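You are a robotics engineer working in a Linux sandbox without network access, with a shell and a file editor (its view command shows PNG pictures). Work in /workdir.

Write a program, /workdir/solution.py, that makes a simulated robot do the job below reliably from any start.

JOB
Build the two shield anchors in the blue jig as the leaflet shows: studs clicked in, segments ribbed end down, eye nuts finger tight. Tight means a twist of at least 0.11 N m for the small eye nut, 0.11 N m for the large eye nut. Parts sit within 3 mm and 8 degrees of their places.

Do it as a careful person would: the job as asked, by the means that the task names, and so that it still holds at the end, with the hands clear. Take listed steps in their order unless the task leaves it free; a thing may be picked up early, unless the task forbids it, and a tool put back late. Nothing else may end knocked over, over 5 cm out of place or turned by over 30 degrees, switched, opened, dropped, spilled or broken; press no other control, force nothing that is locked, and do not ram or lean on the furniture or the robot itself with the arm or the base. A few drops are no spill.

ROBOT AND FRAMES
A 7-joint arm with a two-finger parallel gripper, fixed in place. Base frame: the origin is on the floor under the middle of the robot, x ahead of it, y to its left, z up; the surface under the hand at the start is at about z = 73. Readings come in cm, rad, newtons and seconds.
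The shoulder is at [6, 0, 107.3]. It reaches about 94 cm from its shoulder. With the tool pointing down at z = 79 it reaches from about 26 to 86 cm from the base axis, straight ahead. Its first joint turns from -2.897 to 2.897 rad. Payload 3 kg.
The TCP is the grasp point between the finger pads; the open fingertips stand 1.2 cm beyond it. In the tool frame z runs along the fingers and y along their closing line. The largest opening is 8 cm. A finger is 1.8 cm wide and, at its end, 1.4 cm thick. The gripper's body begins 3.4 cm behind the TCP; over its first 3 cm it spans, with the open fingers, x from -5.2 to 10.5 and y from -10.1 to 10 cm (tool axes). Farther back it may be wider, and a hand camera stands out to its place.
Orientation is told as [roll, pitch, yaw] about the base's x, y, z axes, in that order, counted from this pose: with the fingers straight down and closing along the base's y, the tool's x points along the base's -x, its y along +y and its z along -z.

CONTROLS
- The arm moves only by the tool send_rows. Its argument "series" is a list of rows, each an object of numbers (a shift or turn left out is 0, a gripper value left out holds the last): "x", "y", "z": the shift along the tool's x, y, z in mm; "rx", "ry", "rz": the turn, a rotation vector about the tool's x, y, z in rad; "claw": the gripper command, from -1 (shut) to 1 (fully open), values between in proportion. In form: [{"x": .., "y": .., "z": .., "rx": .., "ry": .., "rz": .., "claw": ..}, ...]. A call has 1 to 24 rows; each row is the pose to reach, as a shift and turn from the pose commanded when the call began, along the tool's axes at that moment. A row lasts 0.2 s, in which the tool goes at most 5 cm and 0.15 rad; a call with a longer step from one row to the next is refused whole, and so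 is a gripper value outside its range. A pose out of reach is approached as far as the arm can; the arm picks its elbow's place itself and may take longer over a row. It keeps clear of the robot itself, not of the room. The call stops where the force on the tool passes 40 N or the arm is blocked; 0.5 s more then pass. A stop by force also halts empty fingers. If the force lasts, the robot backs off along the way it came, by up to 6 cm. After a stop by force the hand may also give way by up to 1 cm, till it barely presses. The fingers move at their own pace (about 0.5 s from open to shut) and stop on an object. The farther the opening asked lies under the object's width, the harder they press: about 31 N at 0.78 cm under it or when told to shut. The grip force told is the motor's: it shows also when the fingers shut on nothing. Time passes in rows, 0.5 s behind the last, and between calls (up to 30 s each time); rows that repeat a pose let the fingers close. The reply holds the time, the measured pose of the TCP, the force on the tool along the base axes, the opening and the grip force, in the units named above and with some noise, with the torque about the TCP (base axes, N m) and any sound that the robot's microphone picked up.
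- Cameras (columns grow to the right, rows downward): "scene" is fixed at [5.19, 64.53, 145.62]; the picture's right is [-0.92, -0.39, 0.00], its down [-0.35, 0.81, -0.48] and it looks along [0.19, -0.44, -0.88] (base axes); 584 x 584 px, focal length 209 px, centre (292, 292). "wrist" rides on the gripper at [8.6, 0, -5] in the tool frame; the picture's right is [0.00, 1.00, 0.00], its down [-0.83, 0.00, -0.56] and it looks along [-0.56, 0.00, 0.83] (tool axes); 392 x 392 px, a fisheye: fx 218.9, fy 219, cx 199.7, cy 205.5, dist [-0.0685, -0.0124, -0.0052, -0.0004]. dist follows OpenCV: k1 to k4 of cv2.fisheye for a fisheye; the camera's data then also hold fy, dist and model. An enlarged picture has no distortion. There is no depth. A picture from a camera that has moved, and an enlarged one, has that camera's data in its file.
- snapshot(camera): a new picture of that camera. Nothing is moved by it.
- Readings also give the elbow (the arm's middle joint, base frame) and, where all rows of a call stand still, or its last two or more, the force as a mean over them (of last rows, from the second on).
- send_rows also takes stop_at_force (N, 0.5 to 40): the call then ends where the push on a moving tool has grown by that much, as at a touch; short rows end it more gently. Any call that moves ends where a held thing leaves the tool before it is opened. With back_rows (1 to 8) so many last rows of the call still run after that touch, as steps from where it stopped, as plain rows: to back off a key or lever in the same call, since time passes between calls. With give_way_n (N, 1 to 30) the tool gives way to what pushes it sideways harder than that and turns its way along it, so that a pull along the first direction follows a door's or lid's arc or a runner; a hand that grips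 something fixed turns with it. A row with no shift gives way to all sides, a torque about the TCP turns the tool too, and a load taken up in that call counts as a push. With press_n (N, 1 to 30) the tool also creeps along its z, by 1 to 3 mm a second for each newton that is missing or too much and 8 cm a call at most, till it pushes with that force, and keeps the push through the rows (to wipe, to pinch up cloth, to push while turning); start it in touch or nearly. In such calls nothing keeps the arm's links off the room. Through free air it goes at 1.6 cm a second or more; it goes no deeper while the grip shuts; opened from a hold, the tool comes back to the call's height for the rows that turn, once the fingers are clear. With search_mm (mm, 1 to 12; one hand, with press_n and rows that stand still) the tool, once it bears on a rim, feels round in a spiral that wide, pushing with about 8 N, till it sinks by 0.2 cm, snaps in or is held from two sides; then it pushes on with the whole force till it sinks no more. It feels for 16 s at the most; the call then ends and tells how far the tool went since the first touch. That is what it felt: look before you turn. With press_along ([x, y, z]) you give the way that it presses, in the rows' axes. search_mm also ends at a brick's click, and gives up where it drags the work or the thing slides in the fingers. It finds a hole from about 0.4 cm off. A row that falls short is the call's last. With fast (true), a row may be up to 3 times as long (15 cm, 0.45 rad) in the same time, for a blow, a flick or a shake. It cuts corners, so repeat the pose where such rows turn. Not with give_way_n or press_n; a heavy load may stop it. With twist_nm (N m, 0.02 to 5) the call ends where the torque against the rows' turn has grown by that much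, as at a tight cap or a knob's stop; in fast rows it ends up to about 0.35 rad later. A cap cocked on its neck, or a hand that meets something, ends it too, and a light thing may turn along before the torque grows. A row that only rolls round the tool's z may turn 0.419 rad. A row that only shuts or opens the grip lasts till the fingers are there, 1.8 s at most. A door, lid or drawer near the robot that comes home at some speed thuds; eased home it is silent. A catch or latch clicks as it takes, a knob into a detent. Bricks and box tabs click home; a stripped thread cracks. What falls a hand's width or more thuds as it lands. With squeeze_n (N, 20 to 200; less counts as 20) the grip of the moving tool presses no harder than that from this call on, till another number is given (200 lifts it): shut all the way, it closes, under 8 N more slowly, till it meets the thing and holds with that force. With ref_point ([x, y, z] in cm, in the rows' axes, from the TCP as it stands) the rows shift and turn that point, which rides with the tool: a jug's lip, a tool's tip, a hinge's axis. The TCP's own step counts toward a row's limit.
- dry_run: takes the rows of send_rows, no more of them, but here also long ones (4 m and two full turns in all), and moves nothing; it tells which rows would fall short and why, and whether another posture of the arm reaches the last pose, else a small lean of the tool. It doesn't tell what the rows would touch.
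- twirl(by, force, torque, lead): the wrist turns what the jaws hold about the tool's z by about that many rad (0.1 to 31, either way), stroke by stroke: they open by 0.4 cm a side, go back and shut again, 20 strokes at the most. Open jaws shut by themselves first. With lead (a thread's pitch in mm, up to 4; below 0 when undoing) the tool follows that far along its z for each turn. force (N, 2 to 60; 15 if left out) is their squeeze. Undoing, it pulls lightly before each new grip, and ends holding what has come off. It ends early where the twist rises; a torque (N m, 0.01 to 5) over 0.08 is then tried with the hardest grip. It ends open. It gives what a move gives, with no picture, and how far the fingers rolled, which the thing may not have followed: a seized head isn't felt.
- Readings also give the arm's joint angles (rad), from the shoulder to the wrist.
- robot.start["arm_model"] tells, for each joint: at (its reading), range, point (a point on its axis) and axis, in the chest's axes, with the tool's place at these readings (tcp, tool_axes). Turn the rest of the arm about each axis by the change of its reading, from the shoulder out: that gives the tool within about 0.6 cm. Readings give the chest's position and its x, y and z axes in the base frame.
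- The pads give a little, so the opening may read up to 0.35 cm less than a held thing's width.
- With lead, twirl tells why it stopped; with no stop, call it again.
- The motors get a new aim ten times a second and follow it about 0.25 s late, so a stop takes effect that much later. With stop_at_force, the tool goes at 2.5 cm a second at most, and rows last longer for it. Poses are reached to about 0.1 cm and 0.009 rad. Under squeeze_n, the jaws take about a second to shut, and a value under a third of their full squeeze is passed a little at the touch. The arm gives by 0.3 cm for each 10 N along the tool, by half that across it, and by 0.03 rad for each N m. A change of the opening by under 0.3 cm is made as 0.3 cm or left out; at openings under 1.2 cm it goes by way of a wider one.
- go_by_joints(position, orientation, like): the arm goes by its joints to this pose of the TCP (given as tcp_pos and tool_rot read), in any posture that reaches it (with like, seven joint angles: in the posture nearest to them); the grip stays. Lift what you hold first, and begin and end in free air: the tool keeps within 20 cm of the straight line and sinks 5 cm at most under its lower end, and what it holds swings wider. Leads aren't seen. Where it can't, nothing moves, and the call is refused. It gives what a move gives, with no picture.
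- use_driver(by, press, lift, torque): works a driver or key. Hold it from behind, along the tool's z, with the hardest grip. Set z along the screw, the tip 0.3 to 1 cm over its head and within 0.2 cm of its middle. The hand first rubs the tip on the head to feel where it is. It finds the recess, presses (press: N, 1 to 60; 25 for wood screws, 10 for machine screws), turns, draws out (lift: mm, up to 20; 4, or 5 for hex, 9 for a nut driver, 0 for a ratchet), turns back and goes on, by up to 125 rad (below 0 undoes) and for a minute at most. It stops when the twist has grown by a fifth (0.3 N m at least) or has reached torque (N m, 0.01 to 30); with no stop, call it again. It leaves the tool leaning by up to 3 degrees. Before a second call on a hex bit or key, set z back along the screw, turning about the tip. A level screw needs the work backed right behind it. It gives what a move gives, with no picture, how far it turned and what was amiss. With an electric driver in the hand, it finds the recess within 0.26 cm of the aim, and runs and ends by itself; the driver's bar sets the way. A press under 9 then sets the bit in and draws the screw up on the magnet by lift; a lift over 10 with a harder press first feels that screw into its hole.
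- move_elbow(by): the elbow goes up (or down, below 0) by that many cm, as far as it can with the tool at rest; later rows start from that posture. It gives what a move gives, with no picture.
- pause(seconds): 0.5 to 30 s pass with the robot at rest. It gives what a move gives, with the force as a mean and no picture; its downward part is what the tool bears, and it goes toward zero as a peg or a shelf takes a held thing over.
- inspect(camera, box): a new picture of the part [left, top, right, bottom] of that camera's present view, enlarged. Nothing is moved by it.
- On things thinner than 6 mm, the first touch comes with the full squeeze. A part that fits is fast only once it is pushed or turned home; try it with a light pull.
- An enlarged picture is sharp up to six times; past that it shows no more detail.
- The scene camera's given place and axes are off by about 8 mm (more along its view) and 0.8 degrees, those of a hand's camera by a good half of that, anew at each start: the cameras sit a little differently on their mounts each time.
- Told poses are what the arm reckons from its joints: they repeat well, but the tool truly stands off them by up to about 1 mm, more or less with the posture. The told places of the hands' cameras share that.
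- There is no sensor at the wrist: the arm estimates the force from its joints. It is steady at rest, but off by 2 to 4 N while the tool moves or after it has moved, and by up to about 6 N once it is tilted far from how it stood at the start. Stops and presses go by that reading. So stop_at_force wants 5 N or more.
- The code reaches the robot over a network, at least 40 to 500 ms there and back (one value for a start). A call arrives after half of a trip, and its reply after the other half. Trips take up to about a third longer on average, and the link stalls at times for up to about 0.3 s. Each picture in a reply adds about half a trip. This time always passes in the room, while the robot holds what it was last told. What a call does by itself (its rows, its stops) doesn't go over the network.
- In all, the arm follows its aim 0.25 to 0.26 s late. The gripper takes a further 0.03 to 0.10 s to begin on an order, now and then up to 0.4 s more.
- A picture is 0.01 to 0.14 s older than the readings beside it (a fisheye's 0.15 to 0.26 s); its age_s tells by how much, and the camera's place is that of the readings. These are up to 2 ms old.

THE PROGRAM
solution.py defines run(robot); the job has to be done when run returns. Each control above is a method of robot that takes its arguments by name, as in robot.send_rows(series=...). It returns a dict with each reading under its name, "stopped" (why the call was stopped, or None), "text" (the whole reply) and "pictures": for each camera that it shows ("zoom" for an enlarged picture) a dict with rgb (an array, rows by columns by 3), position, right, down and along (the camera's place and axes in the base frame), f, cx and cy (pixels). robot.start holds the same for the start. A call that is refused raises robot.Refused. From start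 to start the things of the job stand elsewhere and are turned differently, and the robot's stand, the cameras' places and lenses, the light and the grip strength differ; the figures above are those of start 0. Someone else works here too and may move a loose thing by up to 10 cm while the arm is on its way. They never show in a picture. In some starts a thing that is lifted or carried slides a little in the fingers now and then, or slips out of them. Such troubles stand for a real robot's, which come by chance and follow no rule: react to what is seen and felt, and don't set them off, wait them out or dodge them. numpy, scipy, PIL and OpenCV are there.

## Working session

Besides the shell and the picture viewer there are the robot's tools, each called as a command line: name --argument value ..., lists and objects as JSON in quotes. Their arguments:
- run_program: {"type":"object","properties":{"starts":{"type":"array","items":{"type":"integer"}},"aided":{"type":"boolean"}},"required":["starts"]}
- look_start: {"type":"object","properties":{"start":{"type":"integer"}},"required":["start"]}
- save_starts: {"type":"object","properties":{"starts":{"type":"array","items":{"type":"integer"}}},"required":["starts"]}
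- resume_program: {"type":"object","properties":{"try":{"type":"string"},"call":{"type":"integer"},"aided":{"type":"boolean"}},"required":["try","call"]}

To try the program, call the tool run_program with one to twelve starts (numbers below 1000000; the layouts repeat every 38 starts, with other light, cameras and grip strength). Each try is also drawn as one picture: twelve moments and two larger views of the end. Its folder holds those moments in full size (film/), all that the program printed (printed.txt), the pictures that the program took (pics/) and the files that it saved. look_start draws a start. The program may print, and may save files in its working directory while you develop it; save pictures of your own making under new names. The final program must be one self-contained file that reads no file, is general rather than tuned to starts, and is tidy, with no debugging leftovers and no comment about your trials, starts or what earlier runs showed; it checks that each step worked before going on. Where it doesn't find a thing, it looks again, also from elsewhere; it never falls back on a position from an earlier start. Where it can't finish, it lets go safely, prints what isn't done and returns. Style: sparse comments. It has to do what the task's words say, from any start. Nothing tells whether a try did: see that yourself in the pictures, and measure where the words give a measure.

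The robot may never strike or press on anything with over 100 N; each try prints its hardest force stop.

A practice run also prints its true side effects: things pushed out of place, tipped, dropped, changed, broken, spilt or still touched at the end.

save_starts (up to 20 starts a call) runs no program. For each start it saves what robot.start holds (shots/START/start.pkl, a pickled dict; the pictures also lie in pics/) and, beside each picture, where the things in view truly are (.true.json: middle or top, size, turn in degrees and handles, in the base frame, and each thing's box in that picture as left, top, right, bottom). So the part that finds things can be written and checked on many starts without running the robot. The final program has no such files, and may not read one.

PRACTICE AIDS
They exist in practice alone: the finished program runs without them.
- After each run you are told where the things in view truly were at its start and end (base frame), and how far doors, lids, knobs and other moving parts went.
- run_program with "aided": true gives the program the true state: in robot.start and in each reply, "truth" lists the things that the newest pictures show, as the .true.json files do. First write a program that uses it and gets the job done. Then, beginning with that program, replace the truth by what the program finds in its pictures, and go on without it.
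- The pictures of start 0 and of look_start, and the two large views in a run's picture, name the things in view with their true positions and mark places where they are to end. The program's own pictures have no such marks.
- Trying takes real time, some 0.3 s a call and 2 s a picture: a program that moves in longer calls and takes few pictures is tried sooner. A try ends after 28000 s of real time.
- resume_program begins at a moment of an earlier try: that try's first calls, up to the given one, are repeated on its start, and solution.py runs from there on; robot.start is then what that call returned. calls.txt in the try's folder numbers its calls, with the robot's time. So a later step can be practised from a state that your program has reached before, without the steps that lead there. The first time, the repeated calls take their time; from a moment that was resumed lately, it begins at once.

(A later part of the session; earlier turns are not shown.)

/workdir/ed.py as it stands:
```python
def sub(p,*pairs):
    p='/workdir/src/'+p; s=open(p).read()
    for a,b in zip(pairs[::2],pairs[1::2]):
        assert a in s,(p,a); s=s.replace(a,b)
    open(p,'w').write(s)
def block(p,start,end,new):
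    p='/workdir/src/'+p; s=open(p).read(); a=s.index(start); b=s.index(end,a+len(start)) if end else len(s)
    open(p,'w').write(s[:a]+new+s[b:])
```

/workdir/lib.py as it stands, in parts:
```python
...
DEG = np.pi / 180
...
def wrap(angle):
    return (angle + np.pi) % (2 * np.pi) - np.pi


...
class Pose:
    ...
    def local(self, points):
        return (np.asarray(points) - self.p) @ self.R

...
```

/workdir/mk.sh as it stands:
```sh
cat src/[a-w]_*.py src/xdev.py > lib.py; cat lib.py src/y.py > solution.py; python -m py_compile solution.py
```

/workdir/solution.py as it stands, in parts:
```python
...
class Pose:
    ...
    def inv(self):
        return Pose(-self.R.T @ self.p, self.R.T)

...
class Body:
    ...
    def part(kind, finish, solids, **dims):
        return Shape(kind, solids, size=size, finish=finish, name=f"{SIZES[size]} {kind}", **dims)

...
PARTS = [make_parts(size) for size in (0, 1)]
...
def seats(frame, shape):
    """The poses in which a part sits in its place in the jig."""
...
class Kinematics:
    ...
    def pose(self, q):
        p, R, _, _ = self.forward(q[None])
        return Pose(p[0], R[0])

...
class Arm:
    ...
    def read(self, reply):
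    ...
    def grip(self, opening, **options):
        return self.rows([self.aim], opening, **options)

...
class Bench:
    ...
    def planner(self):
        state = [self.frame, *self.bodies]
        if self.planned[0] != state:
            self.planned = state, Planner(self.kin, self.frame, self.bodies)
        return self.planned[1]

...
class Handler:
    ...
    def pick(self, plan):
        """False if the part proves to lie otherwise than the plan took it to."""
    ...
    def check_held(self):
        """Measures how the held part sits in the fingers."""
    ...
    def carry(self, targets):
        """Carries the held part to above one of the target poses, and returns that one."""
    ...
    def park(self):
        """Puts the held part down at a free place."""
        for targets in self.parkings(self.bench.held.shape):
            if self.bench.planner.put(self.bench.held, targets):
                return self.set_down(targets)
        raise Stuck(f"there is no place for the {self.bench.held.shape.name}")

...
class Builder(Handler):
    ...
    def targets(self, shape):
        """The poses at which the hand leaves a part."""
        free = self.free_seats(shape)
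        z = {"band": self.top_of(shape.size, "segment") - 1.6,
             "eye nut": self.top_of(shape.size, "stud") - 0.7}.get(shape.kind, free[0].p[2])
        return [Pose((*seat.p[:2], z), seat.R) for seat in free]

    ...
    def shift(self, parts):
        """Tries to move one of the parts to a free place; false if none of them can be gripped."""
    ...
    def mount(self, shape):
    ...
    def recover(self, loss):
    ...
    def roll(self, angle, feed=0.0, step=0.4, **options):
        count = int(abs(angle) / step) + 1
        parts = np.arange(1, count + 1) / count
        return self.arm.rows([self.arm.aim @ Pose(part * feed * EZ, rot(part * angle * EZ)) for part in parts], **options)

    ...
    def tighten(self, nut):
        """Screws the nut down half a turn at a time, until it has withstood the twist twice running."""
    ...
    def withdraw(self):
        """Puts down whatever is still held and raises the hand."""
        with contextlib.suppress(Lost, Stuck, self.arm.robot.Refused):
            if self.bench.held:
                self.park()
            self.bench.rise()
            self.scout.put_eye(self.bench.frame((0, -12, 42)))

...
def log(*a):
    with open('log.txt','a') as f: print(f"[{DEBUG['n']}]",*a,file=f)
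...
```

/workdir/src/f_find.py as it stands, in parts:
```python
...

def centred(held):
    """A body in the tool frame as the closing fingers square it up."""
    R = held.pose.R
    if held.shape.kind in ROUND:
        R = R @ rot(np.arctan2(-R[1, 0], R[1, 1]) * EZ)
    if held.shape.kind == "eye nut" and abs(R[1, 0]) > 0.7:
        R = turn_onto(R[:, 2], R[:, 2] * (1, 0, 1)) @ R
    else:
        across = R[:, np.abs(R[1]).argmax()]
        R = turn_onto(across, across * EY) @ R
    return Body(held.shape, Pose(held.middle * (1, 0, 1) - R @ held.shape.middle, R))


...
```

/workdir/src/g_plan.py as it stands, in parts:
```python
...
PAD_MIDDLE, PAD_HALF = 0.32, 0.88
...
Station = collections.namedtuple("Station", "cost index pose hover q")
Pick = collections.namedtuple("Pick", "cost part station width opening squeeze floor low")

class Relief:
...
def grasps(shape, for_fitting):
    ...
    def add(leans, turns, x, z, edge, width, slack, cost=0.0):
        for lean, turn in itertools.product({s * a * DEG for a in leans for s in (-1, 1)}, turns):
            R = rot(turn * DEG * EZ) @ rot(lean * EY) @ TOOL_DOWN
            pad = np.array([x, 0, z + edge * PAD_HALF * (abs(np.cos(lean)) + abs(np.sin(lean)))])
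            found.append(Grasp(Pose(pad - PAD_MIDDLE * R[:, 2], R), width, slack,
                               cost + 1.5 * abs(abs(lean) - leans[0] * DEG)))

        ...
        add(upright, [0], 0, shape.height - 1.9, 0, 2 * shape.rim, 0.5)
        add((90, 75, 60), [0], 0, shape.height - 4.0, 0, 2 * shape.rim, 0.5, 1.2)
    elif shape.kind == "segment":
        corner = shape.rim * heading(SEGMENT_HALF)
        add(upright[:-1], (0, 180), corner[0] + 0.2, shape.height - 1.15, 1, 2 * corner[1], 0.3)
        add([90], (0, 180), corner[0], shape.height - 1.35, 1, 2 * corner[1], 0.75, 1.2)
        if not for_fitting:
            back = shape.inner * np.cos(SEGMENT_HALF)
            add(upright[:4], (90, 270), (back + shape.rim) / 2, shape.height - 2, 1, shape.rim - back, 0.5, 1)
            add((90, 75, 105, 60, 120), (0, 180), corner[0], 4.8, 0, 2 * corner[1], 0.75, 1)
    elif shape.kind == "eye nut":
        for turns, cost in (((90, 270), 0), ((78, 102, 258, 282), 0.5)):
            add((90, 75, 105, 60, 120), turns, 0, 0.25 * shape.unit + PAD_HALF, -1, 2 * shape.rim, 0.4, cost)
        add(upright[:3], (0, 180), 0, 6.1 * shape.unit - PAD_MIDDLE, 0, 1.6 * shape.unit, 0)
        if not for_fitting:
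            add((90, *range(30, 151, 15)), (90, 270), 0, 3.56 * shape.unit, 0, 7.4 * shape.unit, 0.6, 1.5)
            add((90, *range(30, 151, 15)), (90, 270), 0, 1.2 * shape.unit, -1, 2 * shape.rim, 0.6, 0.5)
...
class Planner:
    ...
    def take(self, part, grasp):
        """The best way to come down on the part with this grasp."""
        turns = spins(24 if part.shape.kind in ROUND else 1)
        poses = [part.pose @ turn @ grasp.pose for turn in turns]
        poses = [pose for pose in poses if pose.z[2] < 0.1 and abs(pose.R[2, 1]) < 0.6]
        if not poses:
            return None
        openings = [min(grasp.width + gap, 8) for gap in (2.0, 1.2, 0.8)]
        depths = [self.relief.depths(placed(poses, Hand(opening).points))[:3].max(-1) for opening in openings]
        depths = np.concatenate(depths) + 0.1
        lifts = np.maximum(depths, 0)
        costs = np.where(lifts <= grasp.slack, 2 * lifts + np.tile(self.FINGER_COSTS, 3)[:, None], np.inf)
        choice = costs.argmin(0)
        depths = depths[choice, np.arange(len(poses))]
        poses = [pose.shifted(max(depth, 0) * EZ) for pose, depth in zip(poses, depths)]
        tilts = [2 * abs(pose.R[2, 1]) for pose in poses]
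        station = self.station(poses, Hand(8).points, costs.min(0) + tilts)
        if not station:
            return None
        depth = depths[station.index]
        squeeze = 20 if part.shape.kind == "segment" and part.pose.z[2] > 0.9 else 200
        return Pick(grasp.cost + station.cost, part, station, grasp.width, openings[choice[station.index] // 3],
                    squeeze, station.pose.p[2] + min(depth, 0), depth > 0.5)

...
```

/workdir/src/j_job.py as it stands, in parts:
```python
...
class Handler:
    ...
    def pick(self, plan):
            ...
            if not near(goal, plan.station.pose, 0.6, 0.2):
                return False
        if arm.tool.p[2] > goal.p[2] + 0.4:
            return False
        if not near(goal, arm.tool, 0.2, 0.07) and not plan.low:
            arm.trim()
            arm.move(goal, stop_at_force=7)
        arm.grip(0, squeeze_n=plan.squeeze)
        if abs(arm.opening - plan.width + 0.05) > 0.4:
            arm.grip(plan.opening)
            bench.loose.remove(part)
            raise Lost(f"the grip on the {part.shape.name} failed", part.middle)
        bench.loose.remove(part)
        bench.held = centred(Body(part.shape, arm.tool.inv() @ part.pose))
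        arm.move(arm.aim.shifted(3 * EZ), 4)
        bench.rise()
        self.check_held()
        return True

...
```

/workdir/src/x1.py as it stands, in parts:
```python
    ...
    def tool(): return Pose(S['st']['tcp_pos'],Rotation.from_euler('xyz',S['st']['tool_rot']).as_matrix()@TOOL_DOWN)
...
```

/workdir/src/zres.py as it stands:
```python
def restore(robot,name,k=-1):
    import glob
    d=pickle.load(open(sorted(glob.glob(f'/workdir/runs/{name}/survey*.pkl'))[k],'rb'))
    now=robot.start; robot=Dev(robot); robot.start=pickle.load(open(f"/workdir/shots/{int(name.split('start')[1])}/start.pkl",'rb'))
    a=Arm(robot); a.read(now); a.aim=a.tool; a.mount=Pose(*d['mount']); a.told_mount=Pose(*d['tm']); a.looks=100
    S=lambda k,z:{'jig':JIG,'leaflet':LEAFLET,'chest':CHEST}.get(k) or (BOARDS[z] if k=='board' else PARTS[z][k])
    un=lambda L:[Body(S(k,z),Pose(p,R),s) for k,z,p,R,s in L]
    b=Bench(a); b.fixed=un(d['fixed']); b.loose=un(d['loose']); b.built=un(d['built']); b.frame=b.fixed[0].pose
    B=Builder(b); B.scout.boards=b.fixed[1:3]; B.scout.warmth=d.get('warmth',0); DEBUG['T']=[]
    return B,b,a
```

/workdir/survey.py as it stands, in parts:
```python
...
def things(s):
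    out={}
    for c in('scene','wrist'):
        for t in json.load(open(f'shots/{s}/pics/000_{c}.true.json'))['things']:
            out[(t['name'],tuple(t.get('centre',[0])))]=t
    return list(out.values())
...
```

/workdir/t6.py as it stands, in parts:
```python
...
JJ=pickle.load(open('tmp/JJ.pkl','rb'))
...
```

```bash
cd /workdir && head -62 runs/025_start16/log.txt; grep -n -A14 "^# 3[0-9] send_rows {'twist" runs/025_start16/texts.txt | tail -18
```

```text
[6]   confirm True 0.74 [-6.49  0.02 11.5 ] err[ 0.02 -0.08 -0.22] tilt 0/0
[10]   nut 0.68 [-6.5  -0.07 11.59] err[-0.05 -0.16 -0.13] tilt 0/0
[13]   roll 3.76 of 4.02 w 1.27 M 0.1 [-0.  2.  1.] 
[15]   nut 0.73 [-6.49 -0.02 11.44] err[-0.01 -0.12 -0.17] tilt 0/0
[18]   roll 3.00 of 3.19 w 1.27 M 0.07 [-1.  0.  0.] 
[20]   nut 0.74 [-6.5  -0.02 11.33] err[-0.02 -0.11 -0.19] tilt 0/0
[23]   roll 2.95 of 3.15 w 1.27 M -0.02 [-0.  1.  0.] 
[25]   nut 0.75 [-6.49 -0.02 11.24] err[-0.01 -0.11 -0.18] tilt 0/0
[28]   roll 2.92 of 3.14 w 1.25 M 0.14 [-1.  0.  1.] 
[30]   nut 0.71 [-6.47 -0.03 11.13] err[ 0.01 -0.15 -0.19] tilt 0/0
[33]   roll 2.95 of 3.16 w 1.27 M 0.05 [0. 1. 1.] 
[35]   nut 0.75 [-6.49 -0.02 11.03] err[-0.02 -0.12 -0.19] tilt 0/0
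[38]   roll 2.94 of 3.13 w 1.27 M 0.07 [-1.  2. -0.] 
[40]   nut 0.70 [-6.45 -0.02 10.93] err[ 0.02 -0.15 -0.19] tilt 0/0
[43]   roll 2.28 of 3.14 w 1.38 M -0.15 [-2.  1.  1.] stopped in row 8: the torque grew by the amount as
[45]   nut 0.71 [-6.51 -0.   10.87] err[-0.01 -0.09 -0.15] tilt 0/0
[48]   roll 0.04 of 1.00 w 1.27 M 0.25 [-2.  1.  0.] stopped in row 2: the torque grew by the amount as
[50]   nut 0.68 [-6.51 -0.04 10.87] err[-0.05 -0.11 -0.15] tilt 0/0
[51] pick large eye nut [33.4 11.4  1.5] cost 3.9 open 6.4 low 0 lean 16
[55]   review 0.68 0.66 [ 0.06  0.07 -0.1 ] err[-0.07 -0.12 -0.15] tilt 106/106
[57]   review 0.67 0.70 [-0.05 -0.03  0.11] err[-0.12 -0.15 -0.04] tilt 106/106
[61]   review 0.71 0.69 [0.01 0.03 0.01] err[-0.11 -0.13 -0.03] tilt 106/106
[65]   held w4.26 0.59 (wide 0.59) [ 0.01 -0.02  1.02] [-1. 18.  1.] err[ 0.04 -0.2  -0.02] tilt 124/123
[65]   SETDOWN
[69]   held w4.25 0.58 (wide 0.59) [ 0.   -0.01  0.03] [-0. -0.  1.] err[ 0.13  0.03 -0.04] tilt 106/106
[71]   held w4.25 0.62 (wide 0.64) [ 0.04  0.   -0.03] [-0.  0. -0.] err[ 0.12  0.03 -0.03] tilt 106/106
[73]   lower -0.04 [-1.  1. -2.] stopped in row 1: the force on the tool changed by []
[76] pick large eye nut [  4.  -16.    1.5] cost 2.3 open 6.4 low 0 lean 31
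[79]   review 0.71 0.71 [-0.03  0.03 -0.13] err[ 0.04 -0.12 -0.09] tilt 106/106
[81]   review 0.72 0.72 [0.02 0.02 0.09] err[ 0.06 -0.1   0.  ] tilt 106/106
[85]   review 0.66 0.71 [-0.   -0.03 -0.01] err[ 0.06 -0.13 -0.  ] tilt 106/106
[89]   held w4.37 0.49 (wide 0.49) [ 0.16 -0.02  1.65] [ 0. 34. -0.] err[ 0.14 -0.07  0.48] tilt 140/143
[89] RECOVER the large eye nut has turned in the fingers
[89]   SETDOWN
[92]   held w4.38 0.60 (wide 0.60) [-0.28  0.01  0.28] [0. 4. 0.] err[ 0.06 -0.15  0.01] tilt 110/110
[94]   held w4.37 0.63 (wide 0.63) [-0.01 -0.   -0.  ] [-0. -0.  0.] err[ 0.11 -0.16  0.04] tilt 106/106
[96]   lower -0.04 [-0.  1. -2.] stopped in row 1: the force on the tool changed by []
[99] pick large eye nut [ -9.  -16.    1.5] cost 2.1 open 6.4 low 0 lean 31
[102]   review 0.71 0.71 [-0.13  0.13 -0.16] err[ 0.07 -0.12 -0.12] tilt 106/106
[104]   review 0.77 0.75 [ 0.01 -0.03  0.09] err[ 0.07 -0.15 -0.03] tilt 106/106
[108]   review 0.69 0.74 [-0.    0.    0.03] err[ 0.07 -0.15 -0.  ] tilt 106/106
[112]   held w4.35 0.44 (wide 0.44) [-0.2  -0.03  1.69] [ 1. 33. -0.] err[-0.06  0.02  0.24] tilt 139/143
[112] RECOVER the large eye nut has turned in the fingers
[112]   SETDOWN
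[115]   held w4.35 0.59 (wide 0.59) [ 0.18 -0.01  0.56] [-0. 11.  0.] err[-0.02 -0.16 -0.05] tilt 117/116
[118]   held w4.35 0.52 (wide 0.52) [0.22 0.   0.36] [ 0.  7. -1.] err[ 0.08 -0.31 -0.28] tilt 113/108
[120]   held w4.35 0.53 (wide 0.58) [-0.03 -0.03 -0.01] [-0. -0.  1.] err[ 0.11 -0.25 -0.27] tilt 106/101
[122]   lower -0.11 [ 0.  0. -2.] stopped in row 1: the force on the tool changed by []
[125] pick large eye nut [ -3.  -16.    1.5] cost 2.2 open 6.4 low 0 lean 31
[128]   review 0.69 0.69 [-0.03  0.09 -0.11] err[ 0.1  -0.1  -0.07] tilt 106/106
[130]   review 0.72 0.72 [-0.01  0.05  0.06] err[ 0.09 -0.05 -0.01] tilt 106/106
[134]   review 0.66 0.71 [ 0.01 -0.02 -0.01] err[ 0.1  -0.07 -0.01] tilt 106/106
[138]   held w4.38 0.46 (wide 0.46) [-0.32 -0.01  1.52] [ 0. 29. -0.] err[-0.51  0.18  0.6 ] tilt 135/150
[138] RECOVER the large eye nut has turned in the fingers
[138]   SETDOWN
[141]   held w4.38 0.63 (wide 0.63) [0.33 0.02 0.79] [ 0. 15. -0.] err[-0.02 -0.23  0.06] tilt 121/121
[144]   held w4.38 0.57 (wide 0.59) [-0.02 -0.   -0.  ] [-0. -0.  0.] err[-0.01 -0.16  0.02] tilt 106/106
[146]   held w4.38 0.59 (wide 0.59) [-0.    0.02 -0.  ] [-0. -0. -0.] err[-0.03 -0.15  0.05] tilt 106/106
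[148]   lower -0.03 [-0.  1. -1.] stopped in row 1: the force on the tool changed by []
[151] pick large eye nut [  4.  -16.    1.5] cost 2.2 open 6.4 low 0 lean 31
[154]   review 0.72 0.72 [ 0.    0.07 -0.16] err[ 0.08 -0.17 -0.12] tilt 106/106
[156]   review 0.77 0.76 [-0.    0.01  0.11] err[ 0.08 -0.16 -0.  ] tilt 106/106
361-# 34 send_rows {'rows': 1, 'last': {'x': 0.0, 'y': 0.0, 'z': 0.0, 'rx': 0.0, 'ry': 0.0, 'rz': 0.0, 'claw': 1.0}} 
362-t: 720.6
--
402:# 38 send_rows {'twist_nm': 0.3, 'rows': 8, 'last': {'x': 0.0, 'y': 0.0, 'z': 0.997, 'rx': 0.0, 'ry': 0.0, 'rz': 3.131}} 
403-t: 729.1
404-tcp_pos: [45.27, 45.18, 88.74]
405-tool_rot: [-0.003, -0.003, -0.414]
406-wrist_force: [-0.7, 2.2, -0.4]
407-moment: [-0.09, 0.03, 0.07]
408-gripper_width: 1.27
409-grip_force: 19.1
410-joint angles: [1.023, 0.405, -0.173, 2.033, 0.096, 0.714, 1.208]
411-elbow: [17.6, 16.3, 133.19]
412-joints allow a turn about the tool's z of: [1.396, -5.585]
413-chest position: [0.01, 0.02, 107.29]
414-chest axes: [[1.0, 0.0, 0.0], [0.0, 1.0, 0.0], [0.0, 0.0, 1.0]]
415-# 39 send_rows {'rows': 1, 'last': {'x': 0.0, 'y': 0.0, 'z': 0.0, 'rx': 0.0, 'ry': 0.0, 'rz': 0.0, 'claw': 1.0}} 
416-t: 730.3
```

```bash
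cd /workdir && sed -n '1,3p;655,664p' runs/025_start16/calls.txt | cut -c1-150; for d in runs/02*; do echo $d $(grep -h "^grip_force" $d/texts.txt 2>/dev/null| awk '{print $2}' | sort -n | tail -1); done
python - <<'EOF'
from ed import *
block('g_plan.py','''        for turns, cost in (((90, 270), 0)''','''    else:
        lowest''','''        u = shape.unit
        add((90, 75, 105, 60, 120, 45, 30), (90, 270), 0, 3.56 * u, 0, 7.4 * u, 0.5)
        add(upright[:3], (0, 180), 0, 6.1 * u - PAD_MIDDLE, 0, 1.6 * u, 0)
        for side in (-1, 1):
            add((90, 75, 105), (90, 270), side * (2.9 * u - 0.1), 3.56 * u, 0, 1.6 * u + 0.2, 0.4, 1.0)
''')
EOF
./mk.sh; cat src/zres.py >> solution.py; cat >> solution.py <<'EOF'
_g=grasps
def run(robot):
    global grasps
    B,b,a=restore(robot,'023_start16')
    S=PARTS[1]['eye nut']
    b.loose=[x for x in b.loose if x.shape is S]
    b.built=[Body(s,p) for ps in PARTS for k,s in ps.items() if s is not S for p in seats(b.frame,s)[:3 if k=='segment' else 1]]
    for wide in (1,0,0,1,1):
        grasps=lambda s,f:[g for g in _g(s,f) if (g.width>5)==wide]
        try:
            plan=b.planner.plan(b.loose[0],B.targets(S))
            if not plan: log('noplan',wide); B.shift(b.loose); continue
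            if B.pick(plan):
                t=B.carry(B.targets(S)); B.check_held(); B.park()
        except Lost as e: B.recover(e)
    B.mount(S)
    B.tighten(b.built[-1])
    B.withdraw()
EOF
```

```text
1 2.8 s go_by_joints
2 2.9 s inspect
3 4.2 s send_rows
655 739.9 s send_rows
656 740.1 s inspect
657 742.5 s send_rows
658 745.3 s send_rows
659 746.4 s send_rows
660 747.6 s send_rows
661 747.8 s inspect
662 749.2 s send_rows
663 752.0 s go_by_joints
664 754.4 s go_by_joints
runs/020_start1 18.3
runs/021_start0 0.2
runs/021_start7 0.2
runs/022_start4 29.7
runs/022_start7 26.5
runs/023_start16 26.9
runs/023_start18 27.7
runs/023_start4 29.9
runs/023_start7 26.4
runs/024_start16
runs/025_start16 26.8
```

resume_program --try "025_start16" --call 662 --aided true

```text
start 16: the program crashed; ended at 794 s after 47 calls; force stops 0; side effects: none; picture: runs/026_start16/film.png
truly, at the start (base frame, cm): small shield segment middle [30.2, 72.9, 77.6], turned -46.0 degrees; small shield segment middle [33.7, 69.3, 77.6], turned -46.0 degrees; small shield segment middle [37.2, 65.7, 77.6], turned -46.0 degrees; small spring band middle [11.9, 51.9, 73.5], turned 161.0 degrees; small shield ferrule middle [41.4, 51.0, 74.0], turned -76.0 degrees; small shield washer middle [35.3, 56.1, 74.8], turned -46.0 degrees; large shield segment middle [63.2, 41.1, 77.3], turned 43.0 degrees; large shield segment middle [79.7, 34.6, 77.3], turned -53.0 degrees; large shield segment middle [72.4, 4.9, 77.3], turned 128.0 degrees; large spring band middle [60.5, 13.2, 74.4], turned 28.0 degrees; large shield ferrule middle [47.9, 32.1, 73.6], turned 156.0 degrees; large shield washer middle [71.8, 13.1, 74.8], turned -45.0 degrees; small cone stud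 middle [41.4, 61.4, 79.3], turned -46.0 degrees; small eye nut middle [39.9, 39.6, 74.2], turned 95.0 degrees; large cone stud middle [77.8, 18.4, 80.1], turned -45.0 degrees; large eye nut middle [81.6, 25.2, 74.5], turned 120.0 degrees
truly, at the end (base frame, cm): small shield segment middle [45.5, 44.3, 79.7], turned -165.0 degrees; small shield segment middle [44.3, 45.5, 79.7], turned 76.0 degrees; small spring band middle [45.2, 45.2, 80.2], turned 114.0 degrees; small shield ferrule middle [45.3, 45.2, 83.0], turned -167.0 degrees; small shield washer middle [45.3, 45.3, 83.7], turned -60.0 degrees; large shield segment middle [53.2, 36.4, 80.3], turned 74.0 degrees; large shield segment middle [54.8, 34.9, 80.3], turned -166.0 degrees; large spring band middle [54.4, 36.1, 80.2], turned 42.0 degrees; large shield ferrule middle [54.5, 36.1, 84.2], turned 171.0 degrees; large shield washer middle [54.5, 36.1, 85.0], turned -30.0 degrees; small cone stud middle [45.3, 45.3, 79.8], turned -59.0 degrees; small eye nut middle [45.3, 45.3, 86.9], turned -168.0 degrees; large cone stud middle [54.4, 36.1, 80.6], turned -29.0 degrees; large eye nut middle [30.0, 34.3, 74.5], turned 31.0 degrees; small shield parts board middle [30.4, 61.1, 74.3], turned -46.0 degrees
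the large eye nut has turned in the fingers
the large eye nut has moved
Traceback (most recent call last):
  File "solution.py", line 1972, in run
    B.mount(S)
    ~~~~~~~^^^
  File "solution.py", line 1687, in mount
    raise Stuck(f"the {shape.name} can't be gripped where it lies")
<run_path>.Stuck: the large eye nut can't be gripped where it lies
```

```bash
cd /workdir && grep -v review runs/026_start16/log.txt | head -90
```

```text
[0] noplan 1
[0] pick large eye nut [33.4 11.4  1.5] cost 5.1 open 3.8 low 0 lean 5
[13]   held w1.83 0.00 (wide 0.34) [0. 0. 0.] [0. 0. 0.] err[-1.44  2.18 -0.21] tilt 106/106
[13] RECOVER the large eye nut has turned in the fingers
[13]   SETDOWN
[16]   held w1.83 0.00 (wide 0.36) [0. 0. 0.] [0. 0. 0.] err[ 2.24  1.41 -0.02] tilt 106/106
[18]   held w1.83 0.00 (wide 0.33) [0. 0. 0.] [0. 0. 0.] err[2.2  1.37 0.03] tilt 106/106
[20]   lower -0.04 [-2.  1. -3.] stopped in row 1: the force on the tool changed by []
[23] pick large eye nut [ -9.  -16.    1.5] cost 4.8 open 3.8 low 0 lean 1
[26] RECOVER the large eye nut has moved
[47] collect: missing [] cpu 3 settles 2 wrong [] [('large eye nut', 0.68, [30.1, 34.4, 74.7], 106)]
[47] noplan 1
[47] noplan 1
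```

```bash
cd /workdir && tail -24 solution.py | sed -n '/^_g=grasps/,$p' > tmp/exp.py; python - <<'EOF'
from ed import *
sub('g_plan.py','"cost part station width opening','"cost part station grasp opening','part, station, grasp.width, openings','part, station, grasp, openings','[min(grasp.width + gap, 8) for','[grasp.width + gap for')
sub('j_job.py','plan.width','plan.grasp.width','centred(Body(part.shape, arm.tool.inv() @ part.pose))','centred(Body(part.shape, arm.tool.inv() @ part.pose), plan.grasp.pose.p)')
sub('f_find.py','def centred(held):','def centred(held, gripped):','''"""A body in the tool frame as the closing fingers square it up."""''','''"""A body in the tool frame as the fingers square it up when they close on its point gripped."""''','Pose(held.middle * (1, 0, 1) - R @ held.shape.middle, R)','Pose(held.pose(gripped) * (1, 0, 1) - R @ gripped, R)')
EOF
./mk.sh; cat src/zres.py tmp/exp.py >> solution.py
```

```text
(no output)
```

resume_program --try "025_start16" --call 662 --aided true

```text
start 16: the program ran to its end; ended at 1043 s after 214 calls; force stops 0; side effects: none; picture: runs/027_start16/film.png
truly, at the start (base frame, cm): small shield segment middle [30.2, 72.9, 77.6], turned -46.0 degrees; small shield segment middle [33.7, 69.3, 77.6], turned -46.0 degrees; small shield segment middle [37.2, 65.7, 77.6], turned -46.0 degrees; small spring band middle [11.9, 51.9, 73.5], turned 161.0 degrees; small shield ferrule middle [41.4, 51.0, 74.0], turned -76.0 degrees; small shield washer middle [35.3, 56.1, 74.8], turned -46.0 degrees; large shield segment middle [63.2, 41.1, 77.3], turned 43.0 degrees; large shield segment middle [79.7, 34.6, 77.3], turned -53.0 degrees; large shield segment middle [72.4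, 4.9, 77.3], turned 128.0 degrees; large spring band middle [60.5, 13.2, 74.4], turned 28.0 degrees; large shield ferrule middle [47.9, 32.1, 73.6], turned 156.0 degrees; large shield washer middle [71.8, 13.1, 74.8], turned -45.0 degrees; small cone stud middle [41.4, 61.4, 79.3], turned -46.0 degrees; small eye nut middle [39.9, 39.6, 74.2], turned 95.0 degrees; large cone stud middle [77.8, 18.4, 80.1], turned -45.0 degrees; large eye nut middle [81.6, 25.2, 74.5], turned 120.0 degrees
truly, at the end (base frame, cm): small shield segment middle [44.3, 45.5, 79.7], turned 76.0 degrees; small spring band middle [45.2, 45.2, 80.2], turned 114.0 degrees; small shield washer middle [45.3, 45.3, 83.7], turned -60.0 degrees; large shield segment middle [53.3, 36.4, 80.3], turned 74.0 degrees; large shield segment middle [54.8, 34.9, 80.3], turned -166.0 degrees; large spring band middle [54.4, 36.1, 80.2], turned 41.0 degrees; large shield ferrule middle [54.5, 36.1, 84.2], turned 170.0 degrees; large shield washer middle [54.5, 36.1, 84.9], turned -31.0 degrees; small cone stud middle [45.3, 45.3, 79.8], turned -59.0 degrees; small eye nut middle [45.3, 45.3, 86.9], turned -168.0 degrees; large cone stud middle [54.4, 36.1, 80.6], turned -29.0 degrees; large eye nut middle [54.4, 36.1, 88.8], turned 43.0 degrees; shield anchor leaflet middle [66.4, 64.2, 86.3], turned -54.0 degrees
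```

```bash
cd /workdir && grep -v review runs/027_start16/log.txt | head -90
```

```text
[0] noplan 1
[0] pick large eye nut [33.4 11.4  1.5] cost 0.8 open 9.4 low 0 lean 5
[14]   held w7.23 0.64 (wide 0.65) [-0.02 -0.02 -0.03] [-0.  0.  0.] err[-0.12 -0.06 -0.03] tilt 106/106
[14]   SETDOWN
[16]   held w7.23 0.63 (wide 0.65) [ 0.01  0.   -0.04] [-0. -1.  0.] err[ 0.03 -0.14  0.02] tilt 106/105
[18]   held w7.23 0.69 (wide 0.69) [ 0.    0.   -0.02] [-0. -0. -0.] err[ 0.04 -0.11 -0.05] tilt 106/106
[20]   lower -0.01 [-2.  1.  1.] stopped in row 1: the force on the tool changed by []
[23] noplan 0
[23] pick large eye nut [ -9.  -16.    1.5] cost 3.4 open 3.8 low 0 lean 1
[36]   held w1.85 0.75 (wide 0.70) [ 0.11  0.02 -0.  ] [ 0. -0.  3.] err[ 0.11 -0.13 -0.06] tilt 106/106
[36]   SETDOWN
[38]   held w1.85 0.74 (wide 0.75) [ 0.01 -0.01 -0.02] [ 0. -0.  0.] err[ 0.13 -0.04  0.01] tilt 106/106
[40]   held w1.85 0.76 (wide 0.76) [ 0.01 -0.01 -0.  ] [0. 0. 0.] err[ 0.15 -0.05  0.04] tilt 106/106
[42]   lower -0.04 [ 0.  2. -2.] stopped in row 1: the force on the tool changed by []
[45] noplan 0
[45] pick large eye nut [-28.  -18.    1.5] cost 3.4 open 3.8 low 0 lean 1
[58]   held w1.86 0.71 (wide 0.76) [ 0.12 -0.06  0.02] [-0. -0. -2.] err[ 0.   -0.06 -0.03] tilt 106/106
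[58]   SETDOWN
[60]   held w1.86 0.70 (wide 0.69) [ 0.01  0.01 -0.01] [-0. -0. -0.] err[-0.11 -0.11  0.03] tilt 106/106
[62]   held w1.86 0.72 (wide 0.72) [ 0.   -0.    0.01] [ 0.  0. -0.] err[-0.05 -0.09  0.01] tilt 106/106
[64]   lower -0.01 [-2.  1. -4.] stopped in row 1: the force on the tool changed by []
[67] pick large eye nut [ -9.  -16.    1.5] cost 0.9 open 9.4 low 0 lean 16
[80]   held w7.21 0.75 (wide 0.76) [ 0.01 -0.02  0.  ] [ 0. -0.  0.] err[-0.01 -0.14 -0.01] tilt 106/106
[84]   held w7.21 0.71 (wide 0.71) [-0.    0.    0.02] [-0.  0. -0.] err[-0.03  0.03 -0.09] tilt 0/0
[85]   held w7.21 0.73 (wide 0.73) [0. 0. 0.] [ 0.  0. -0.] err[-0.03  0.02 -0.08] tilt 0/0
[85]   SETDOWN
[89]   held w7.21 0.72 (wide 0.72) [ 0.   -0.01  0.  ] [-0.  0.  0.] err[-0.02 -0.12 -0.06] tilt 106/106
[91]   held w7.21 0.73 (wide 0.73) [-0. -0.  0.] [0. 0. 0.] err[-0.04 -0.15 -0.06] tilt 106/106
[93]   lower -0.05 [ 0.  0. -4.] stopped in row 1: the force on the tool changed by []
[96] pick large eye nut [  4.  -16.    1.5] cost 0.5 open 9.4 low 0 lean 16
[109]   held w7.21 0.72 (wide 0.72) [-0.01 -0.02  0.01] [-1.  0.  0.] err[ 0.   -0.16 -0.08] tilt 106/106
[114]   held w7.21 0.72 (wide 0.72) [0.   0.01 0.01] [ 0.  0. -0.] err[ 0.01 -0.02 -0.09] tilt 0/0
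[115]   held w7.21 0.72 (wide 0.72) [-0.  0.  0.] [ 0.  0. -0.] err[ 0.01 -0.02 -0.08] tilt 0/0
[115]   SETDOWN
[120]   held w7.21 0.73 (wide 0.72) [ 0.   -0.01 -0.  ] [-0.  0.  0.] err[-0.   -0.13 -0.03] tilt 106/106
[122]   held w7.21 0.73 (wide 0.73) [0. 0. 0.] [0. 0. 0.] err[-0.01 -0.14 -0.07] tilt 106/106
[124]   lower -0.04 [-0.  2. -2.] stopped in row 1: the force on the tool changed by []
[127] pick large eye nut [  4.  -16.    1.5] cost 0.5 open 9.4 low 0 lean 16
[140]   held w7.21 0.73 (wide 0.73) [-0.01 -0.02 -0.01] [-1.  0. -0.] err[ 0.01 -0.11 -0.06] tilt 106/106
[145]   held w7.21 0.71 (wide 0.71) [ 0.  0. -0.] [ 0. -0. -0.] err[ 0.04 -0.02 -0.09] tilt 0/0
[147]   held w7.21 0.70 (wide 0.70) [ 0.  0. -0.] [ 0. -0. -0.] err[-0.01 -0.05 -0.03] tilt 0/0
[149]   lower 0.03 [ 3.  2. -1.] stopped in row 1: the force on the tool changed by []
[158]   confirm True 0.74 [ 6.51 -0.04 12.95] err[ 0.08 -0.1  -0.13] tilt 1/0
[162]   nut 0.72 [ 6.5  -0.06 12.95] err[ 0.04 -0.13 -0.13] tilt 0/0
[165]   roll 1.51 of 1.59 w 1.59 M -0.02 [ 0. -2. -1.] 
[167]   nut 0.73 [ 6.51 -0.03 12.86] err[ 0.06 -0.12 -0.23] tilt 0/0
[170]   roll 3.05 of 3.20 w 1.59 M 0.07 [-1.  0. -0.] 
[172]   nut 0.76 [ 6.51 -0.03 12.72] err[ 0.08 -0.12 -0.16] tilt 0/0
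[175]   roll 2.98 of 3.14 w 1.58 M 0.04 [-2. -1.  0.] 
[177]   nut 0.76 [ 6.5  -0.02 12.6 ] err[ 0.07 -0.1  -0.18] tilt 0/0
[180]   roll 2.91 of 3.14 w 1.58 M 0.02 [-2.  1.  1.] stopped in row 8: the torque grew by the amount as
[182]   nut 0.76 [ 6.49 -0.02 12.5 ] err[ 0.06 -0.11 -0.19] tilt 0/0
[185]   roll 0.95 of 1.00 w 1.58 M 0.09 [ 0.  1. -2.] 
[187]   nut 0.71 [ 6.5  -0.05 12.46] err[ 0.06 -0.12 -0.12] tilt 0/0
[190]   roll 1.97 of 2.08 w 1.58 M 0.13 [-3. -1.  1.] 
[192]   nut 0.75 [ 6.5  -0.05 12.38] err[ 0.03 -0.12 -0.2 ] tilt 0/0
[195]   roll 3.09 of 3.25 w 1.58 M -0.06 [0. 1. 0.] 
[197]   nut 0.75 [ 6.48 -0.06 12.25] err[ 0.01 -0.11 -0.14] tilt 0/0
[200]   roll 2.99 of 3.15 w 1.58 M -0.01 [-1.  2. -0.] 
[202]   nut 0.72 [ 6.49 -0.06 12.14] err[ 0.03 -0.12 -0.15] tilt 0/0
[205]   roll 1.69 of 3.14 w 1.63 M -0.1 [-1.  2.  2.] stopped in row 6: the torque grew by the amount as
[207]   nut 0.70 [ 6.5  -0.06 12.09] err[ 0.03 -0.14 -0.1 ] tilt 0/0
[210]   roll 0.03 of 1.00 w 1.59 M 0.36 [0. 1. 0.] stopped in row 2: the torque grew by the amount as
[212]   nut 0.71 [ 6.51 -0.02 12.06] err[ 0.08 -0.1  -0.13] tilt 0/0
```

```bash
cd /workdir && ./mk.sh; cat src/zres.py >> solution.py; cat >> solution.py <<'EOF'
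def run(robot):
    B,b,a=restore(robot,'023_start16')
    def tr(tag):
        M=np.mean([a.read(a.robot.pause(seconds=.5))['moment'][2] for _ in range(4)])
        T=a.robot.snapshot(camera='wrist')['truth']; print(tag,'q7 %.3f M %.3f w %.2f'%(a.q[6],M,a.opening),[(t['yaw']) for t in T if t['name'] in('large eye nut','large cone stud')])
    tr('open'); a.grip(0,squeeze_n=200); tr('shut')
    for k in range(12):
        B.roll(-0.025); tr('back')
    a.grip(8); tr('open')
EOF
```

```text
(no output)
```

resume_program --try "027_start16" --call 874 --aided true

```text
start 16: the program ran to its end; ended at 1124 s after 89 calls; force stops 0; side effects: none; picture: runs/028_start16/film.png
truly, at the start (base frame, cm): small shield segment middle [30.2, 72.9, 77.6], turned -46.0 degrees; small shield segment middle [33.7, 69.3, 77.6], turned -46.0 degrees; small shield segment middle [37.2, 65.7, 77.6], turned -46.0 degrees; small spring band middle [11.9, 51.9, 73.5], turned 161.0 degrees; small shield ferrule middle [41.4, 51.0, 74.0], turned -76.0 degrees; small shield washer middle [35.3, 56.1, 74.8], turned -46.0 degrees; large shield segment middle [63.2, 41.1, 77.3], turned 43.0 degrees; large shield segment middle [79.7, 34.6, 77.3], turned -53.0 degrees; large shield segment middle [72.4, 4.9, 77.3], turned 128.0 degrees; large spring band middle [60.5, 13.2, 74.4], turned 28.0 degrees; large shield ferrule middle [47.9, 32.1, 73.6], turned 156.0 degrees; large shield washer middle [71.8, 13.1, 74.8], turned -45.0 degrees; small cone stud middle [41.4, 61.4, 79.3], turned -46.0 degrees; small eye nut middle [39.9, 39.6, 74.2], turned 95.0 degrees; large cone stud middle [77.8, 18.4, 80.1], turned -45.0 degrees; large eye nut middle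 [81.6, 25.2, 74.5], turned 120.0 degrees
truly, at the end (base frame, cm): small shield segment middle [46.0, 46.0, 79.7], turned -45.0 degrees; small shield segment middle [45.5, 44.3, 79.7], turned -165.0 degrees; small shield segment middle [44.3, 45.5, 79.7], turned 76.0 degrees; small spring band middle [45.2, 45.2, 80.2], turned 114.0 degrees; small shield ferrule middle [45.3, 45.2, 83.0], turned -167.0 degrees; small shield washer middle [45.3, 45.3, 83.7], turned -60.0 degrees; large shield segment middle [53.2, 36.4, 80.3], turned 77.0 degrees; large shield segment middle [54.8, 34.9, 80.3], turned -164.0 degrees; large spring band middle [54.4, 36.1, 80.2], turned 43.0 degrees; large shield ferrule middle [54.5, 36.1, 84.2], turned 174.0 degrees; large shield washer middle [54.5, 36.1, 85.0], turned -25.0 degrees; small cone stud middle [45.3, 45.3, 79.8], turned -59.0 degrees; small eye nut middle [45.3, 45.3, 86.9], turned -168.0 degrees; large cone stud middle [54.4, 36.1, 80.6], turned -29.0 degrees; large eye nut middle [54.4, 36.1, 88.8], turned 59.0 degrees; large shield parts board middle [66.8, 18.0, 74.3], turned -45.0 degrees
open q7 -0.051 M 0.028 w 8.00 [-29.0, 43.0]
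shut q7 -0.056 M 0.225 w 1.58 [-29.0, 43.0]
back q7 -0.073 M -0.053 w 1.57 [-29.0, 43.0]
back q7 -0.094 M -0.102 w 1.57 [-29.0, 44.0]
back q7 -0.117 M -0.135 w 1.58 [-29.0, 45.0]
back q7 -0.140 M -0.205 w 1.58 [-29.0, 47.0]
back q7 -0.164 M -0.185 w 1.58 [-29.0, 48.0]
back q7 -0.187 M -0.035 w 1.58 [-29.0, 50.0]
back q7 -0.211 M 0.058 w 1.58 [-29.0, 51.0]
back q7 -0.237 M 0.080 w 1.57 [-29.0, 53.0]
back q7 -0.265 M 0.098 w 1.57 [-29.0, 54.0]
back q7 -0.286 M 0.110 w 1.57 [-29.0, 56.0]
back q7 -0.311 M 0.083 w 1.57 [-29.0, 57.0]
back q7 -0.335 M 0.033 w 1.57 [-29.0, 59.0]
open q7 -0.335 M 0.053 w 8.00 [-29.0, 59.0]
```

View /workdir/runs/027_start16/film.png

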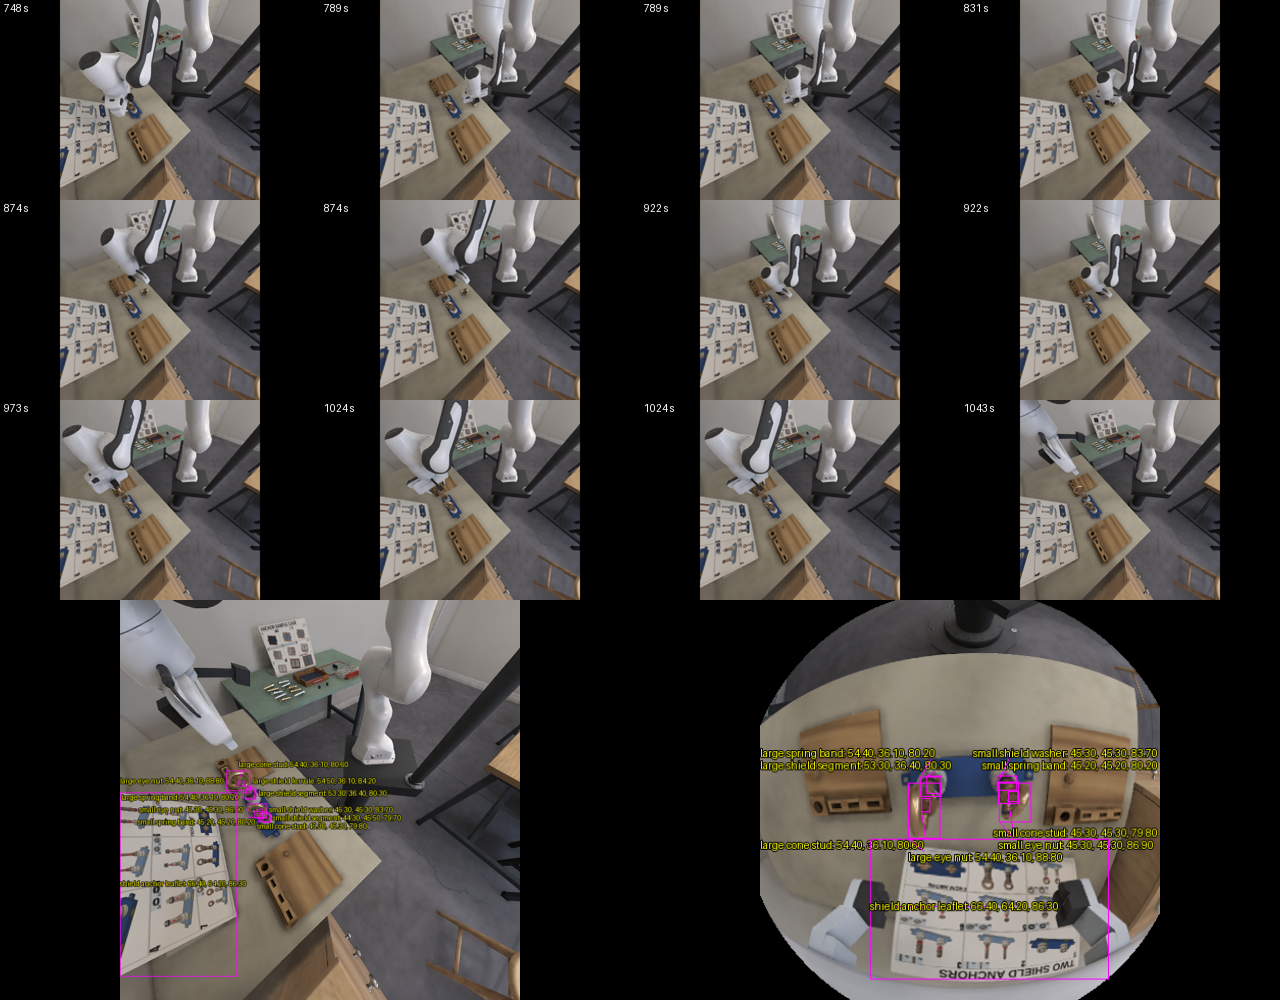

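```bash
cd /workdir && ./mk.sh; cat src/zres.py >> solution.py; cat >> solution.py <<'EOF'
def run(robot):
    B,b,a=restore(robot,'023_start16')
    def tr(tag):
        s=(a.reply['stopped'] or '')[:30]
        M=np.mean([a.read(a.robot.pause(seconds=.5))['moment'][2] for _ in range(3)])
        T=a.robot.snapshot(camera='wrist')['truth']; print(tag,'q7 %.3f M %.3f w %.2f'%(a.q[6],M,a.opening),[(t['yaw']) for t in T if t['name'] in('large eye nut','large cone stud','large shield washer')],s)
    tr('open'); a.grip(0,squeeze_n=200); tr('shut')
    B.roll(1,step=.1,twist_nm=.6); tr('tight'); a.grip(8); tr('open');  a.grip(0,squeeze_n=200); tr('shut')
    B.roll(1,step=.1,twist_nm=.6); tr('tight'); a.grip(8); tr('open'); a.robot.pause(seconds=20); tr('later'); a.grip(0,squeeze_n=200); tr('shut')
    for k in range(14):
        B.roll(-0.04); tr('back')
    a.grip(8); tr('open'); print(a.sounds)
EOF
```

```text
(no output)
```

resume_program --try "027_start16" --call 874 --aided true

```text
start 16: the program ran to its end; ended at 1171 s after 119 calls; force stops 0; side effects: none; picture: runs/029_start16/film.png
truly, at the start (base frame, cm): small shield segment middle [30.2, 72.9, 77.6], turned -46.0 degrees; small shield segment middle [33.7, 69.3, 77.6], turned -46.0 degrees; small shield segment middle [37.2, 65.7, 77.6], turned -46.0 degrees; small spring band middle [11.9, 51.9, 73.5], turned 161.0 degrees; small shield ferrule middle [41.4, 51.0, 74.0], turned -76.0 degrees; small shield washer middle [35.3, 56.1, 74.8], turned -46.0 degrees; large shield segment middle [63.2, 41.1, 77.3], turned 43.0 degrees; large shield segment middle [79.7, 34.6, 77.3], turned -53.0 degrees; large shield segment middle [72.4, 4.9, 77.3], turned 128.0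 degrees; large spring band middle [60.5, 13.2, 74.4], turned 28.0 degrees; large shield ferrule middle [47.9, 32.1, 73.6], turned 156.0 degrees; large shield washer middle [71.8, 13.1, 74.8], turned -45.0 degrees; small cone stud middle [41.4, 61.4, 79.3], turned -46.0 degrees; small eye nut middle [39.9, 39.6, 74.2], turned 95.0 degrees; large cone stud middle [77.8, 18.4, 80.1], turned -45.0 degrees; large eye nut middle [81.6, 25.2, 74.5], turned 120.0 degrees
truly, at the end (base frame, cm): small shield segment middle [45.5, 44.3, 79.7], turned -165.0 degrees; small shield segment middle [44.3, 45.5, 79.7], turned 76.0 degrees; small spring band middle [45.2, 45.2, 80.2], turned 114.0 degrees; small shield ferrule middle [45.3, 45.2, 83.0], turned -167.0 degrees; small shield washer middle [45.3, 45.3, 83.7], turned -60.0 degrees; large shield segment middle [53.2, 36.4, 80.3], turned 77.0 degrees; large shield segment middle [54.8, 34.9, 80.3], turned -164.0 degrees; large spring band middle [54.4, 36.1, 80.2], turned 44.0 degrees; large shield ferrule middle [54.5, 36.1, 84.2], turned 173.0 degrees; large shield washer middle [54.5, 36.1, 85.0], turned -28.0 degrees; small cone stud middle [45.3, 45.3, 79.8], turned -59.0 degrees; small eye nut middle [45.3, 45.3, 86.9], turned -168.0 degrees; large cone stud middle [54.4, 36.1, 80.6], turned -29.0 degrees; large eye nut middle [54.4, 36.1, 88.8], turned 48.0 degrees; large shield parts board middle [66.8, 18.0, 74.3], turned -45.0 degrees; shield anchor leaflet middle [66.4, 64.2, 86.3], turned -54.0 degrees
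open q7 -0.051 M 0.023 w 8.00 [-31.0, -29.0, 43.0] 
shut q7 -0.056 M 0.177 w 1.58 [-31.0, -29.0, 43.0] 
tight q7 0.089 M 0.483 w 1.81 [-32.0, -29.0, 42.0] stopped in row 3: the torque g
open q7 0.099 M 0.073 w 8.00 [-32.0, -29.0, 42.0] 
shut q7 0.093 M 0.457 w 1.80 [-33.0, -29.0, 41.0] 
tight q7 0.311 M 0.630 w 2.27 [-34.0, -29.0, 40.0] stopped in row 4: the torque g
open q7 0.325 M 0.037 w 7.95 [-34.0, -29.0, 40.0] 
later q7 0.325 M 0.033 w 7.95 [-34.0, -29.0, 40.0] 
shut q7 0.312 M 0.550 w 2.25 [-34.0, -29.0, 40.0] 
back q7 0.274 M 0.590 w 2.12 [-35.0, -29.0, 39.0] 
back q7 0.237 M 0.540 w 2.01 [-35.0, -29.0, 39.0] 
back q7 0.201 M 0.567 w 1.91 [-35.0, -29.0, 38.0] 
back q7 0.166 M 0.433 w 1.81 [-35.0, -29.0, 38.0] 
back q7 0.131 M 0.390 w 1.74 [-35.0, -29.0, 38.0] 
back q7 0.096 M 0.360 w 1.66 [-36.0, -29.0, 38.0] 
back q7 0.061 M 0.233 w 1.59 [-36.0, -29.0, 38.0] 
back q7 0.031 M -0.073 w 1.59 [-35.0, -29.0, 38.0] 
back q7 -0.005 M -0.133 w 1.59 [-35.0, -29.0, 39.0] 
back q7 -0.044 M -0.253 w 1.61 [-34.0, -29.0, 40.0] 
back q7 -0.077 M -0.360 w 1.62 [-33.0, -29.0, 41.0] 
back q7 -0.113 M -0.427 w 1.64 [-31.0, -29.0, 43.0] 
back q7 -0.159 M -0.413 w 1.67 [-30.0, -29.0, 44.0] 
back q7 -0.192 M -0.347 w 1.62 [-28.0, -29.0, 48.0] 
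open q7 -0.208 M 0.020 w 8.00 [-28.0, -29.0, 48.0] 
[]
```

```bash
cd /workdir
python - <<'EOF'
from ed import *
sub('g_plan.py','''        for side in (-1, 1):
            add((90, 75, 105), (90, 270), side''','''        for side in (-1, 1) * (not for_fitting):
            add((90, 75, 105, 60, 120, 45, 135), (90, 270), side''','add(upright[:4], (90, 270), (back','add(upright, (90, 270), (back','(90, 75, 105, 60, 120, 45, 30)','(90, 75, 105, 60, 120, 45, 135, 30, 150)')
EOF
./mk.sh; python - <<'EOF'
from t6 import *
for s in range(38):
    J=Pose(*JJ[s]); L=[t for t in things(s) if 'leaflet' in t['name'] or 'chest' in t['name'] or 'fan' in t['name'] or 'drawer' in t['name']]
    print(s,[(t['name'][-8:],J.local(t['centre']).round(1).tolist(),round(wrap(t['yaw']*DEG-np.arctan2(J.R[1,0],J.R[0,0]))/DEG)) for t in L])
print(set(t['name'] for s in range(38) for t in things(s)))
EOF
```

```text
0 []
1 []
2 []
3 []
4 []
5 []
6 []
7 []
8 []
9 []
10 []
11 []
12 []
13 []
14 []
15 []
16 []
17 []
18 []
19 []
20 []
21 []
22 []
23 []
24 []
25 []
26 []
27 []
28 []
29 []
30 []
31 []
32 []
33 []
34 []
35 []
36 []
37 []
{'large shield segment', 'large shield ferrule', 'small shield segment', 'large spring band', 'small shield ferrule', 'small cone stud', 'large shield parts board', 'small eye nut', 'small spring band', 'small shield washer', 'large shield washer', 'large cone stud', 'large eye nut'}
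```

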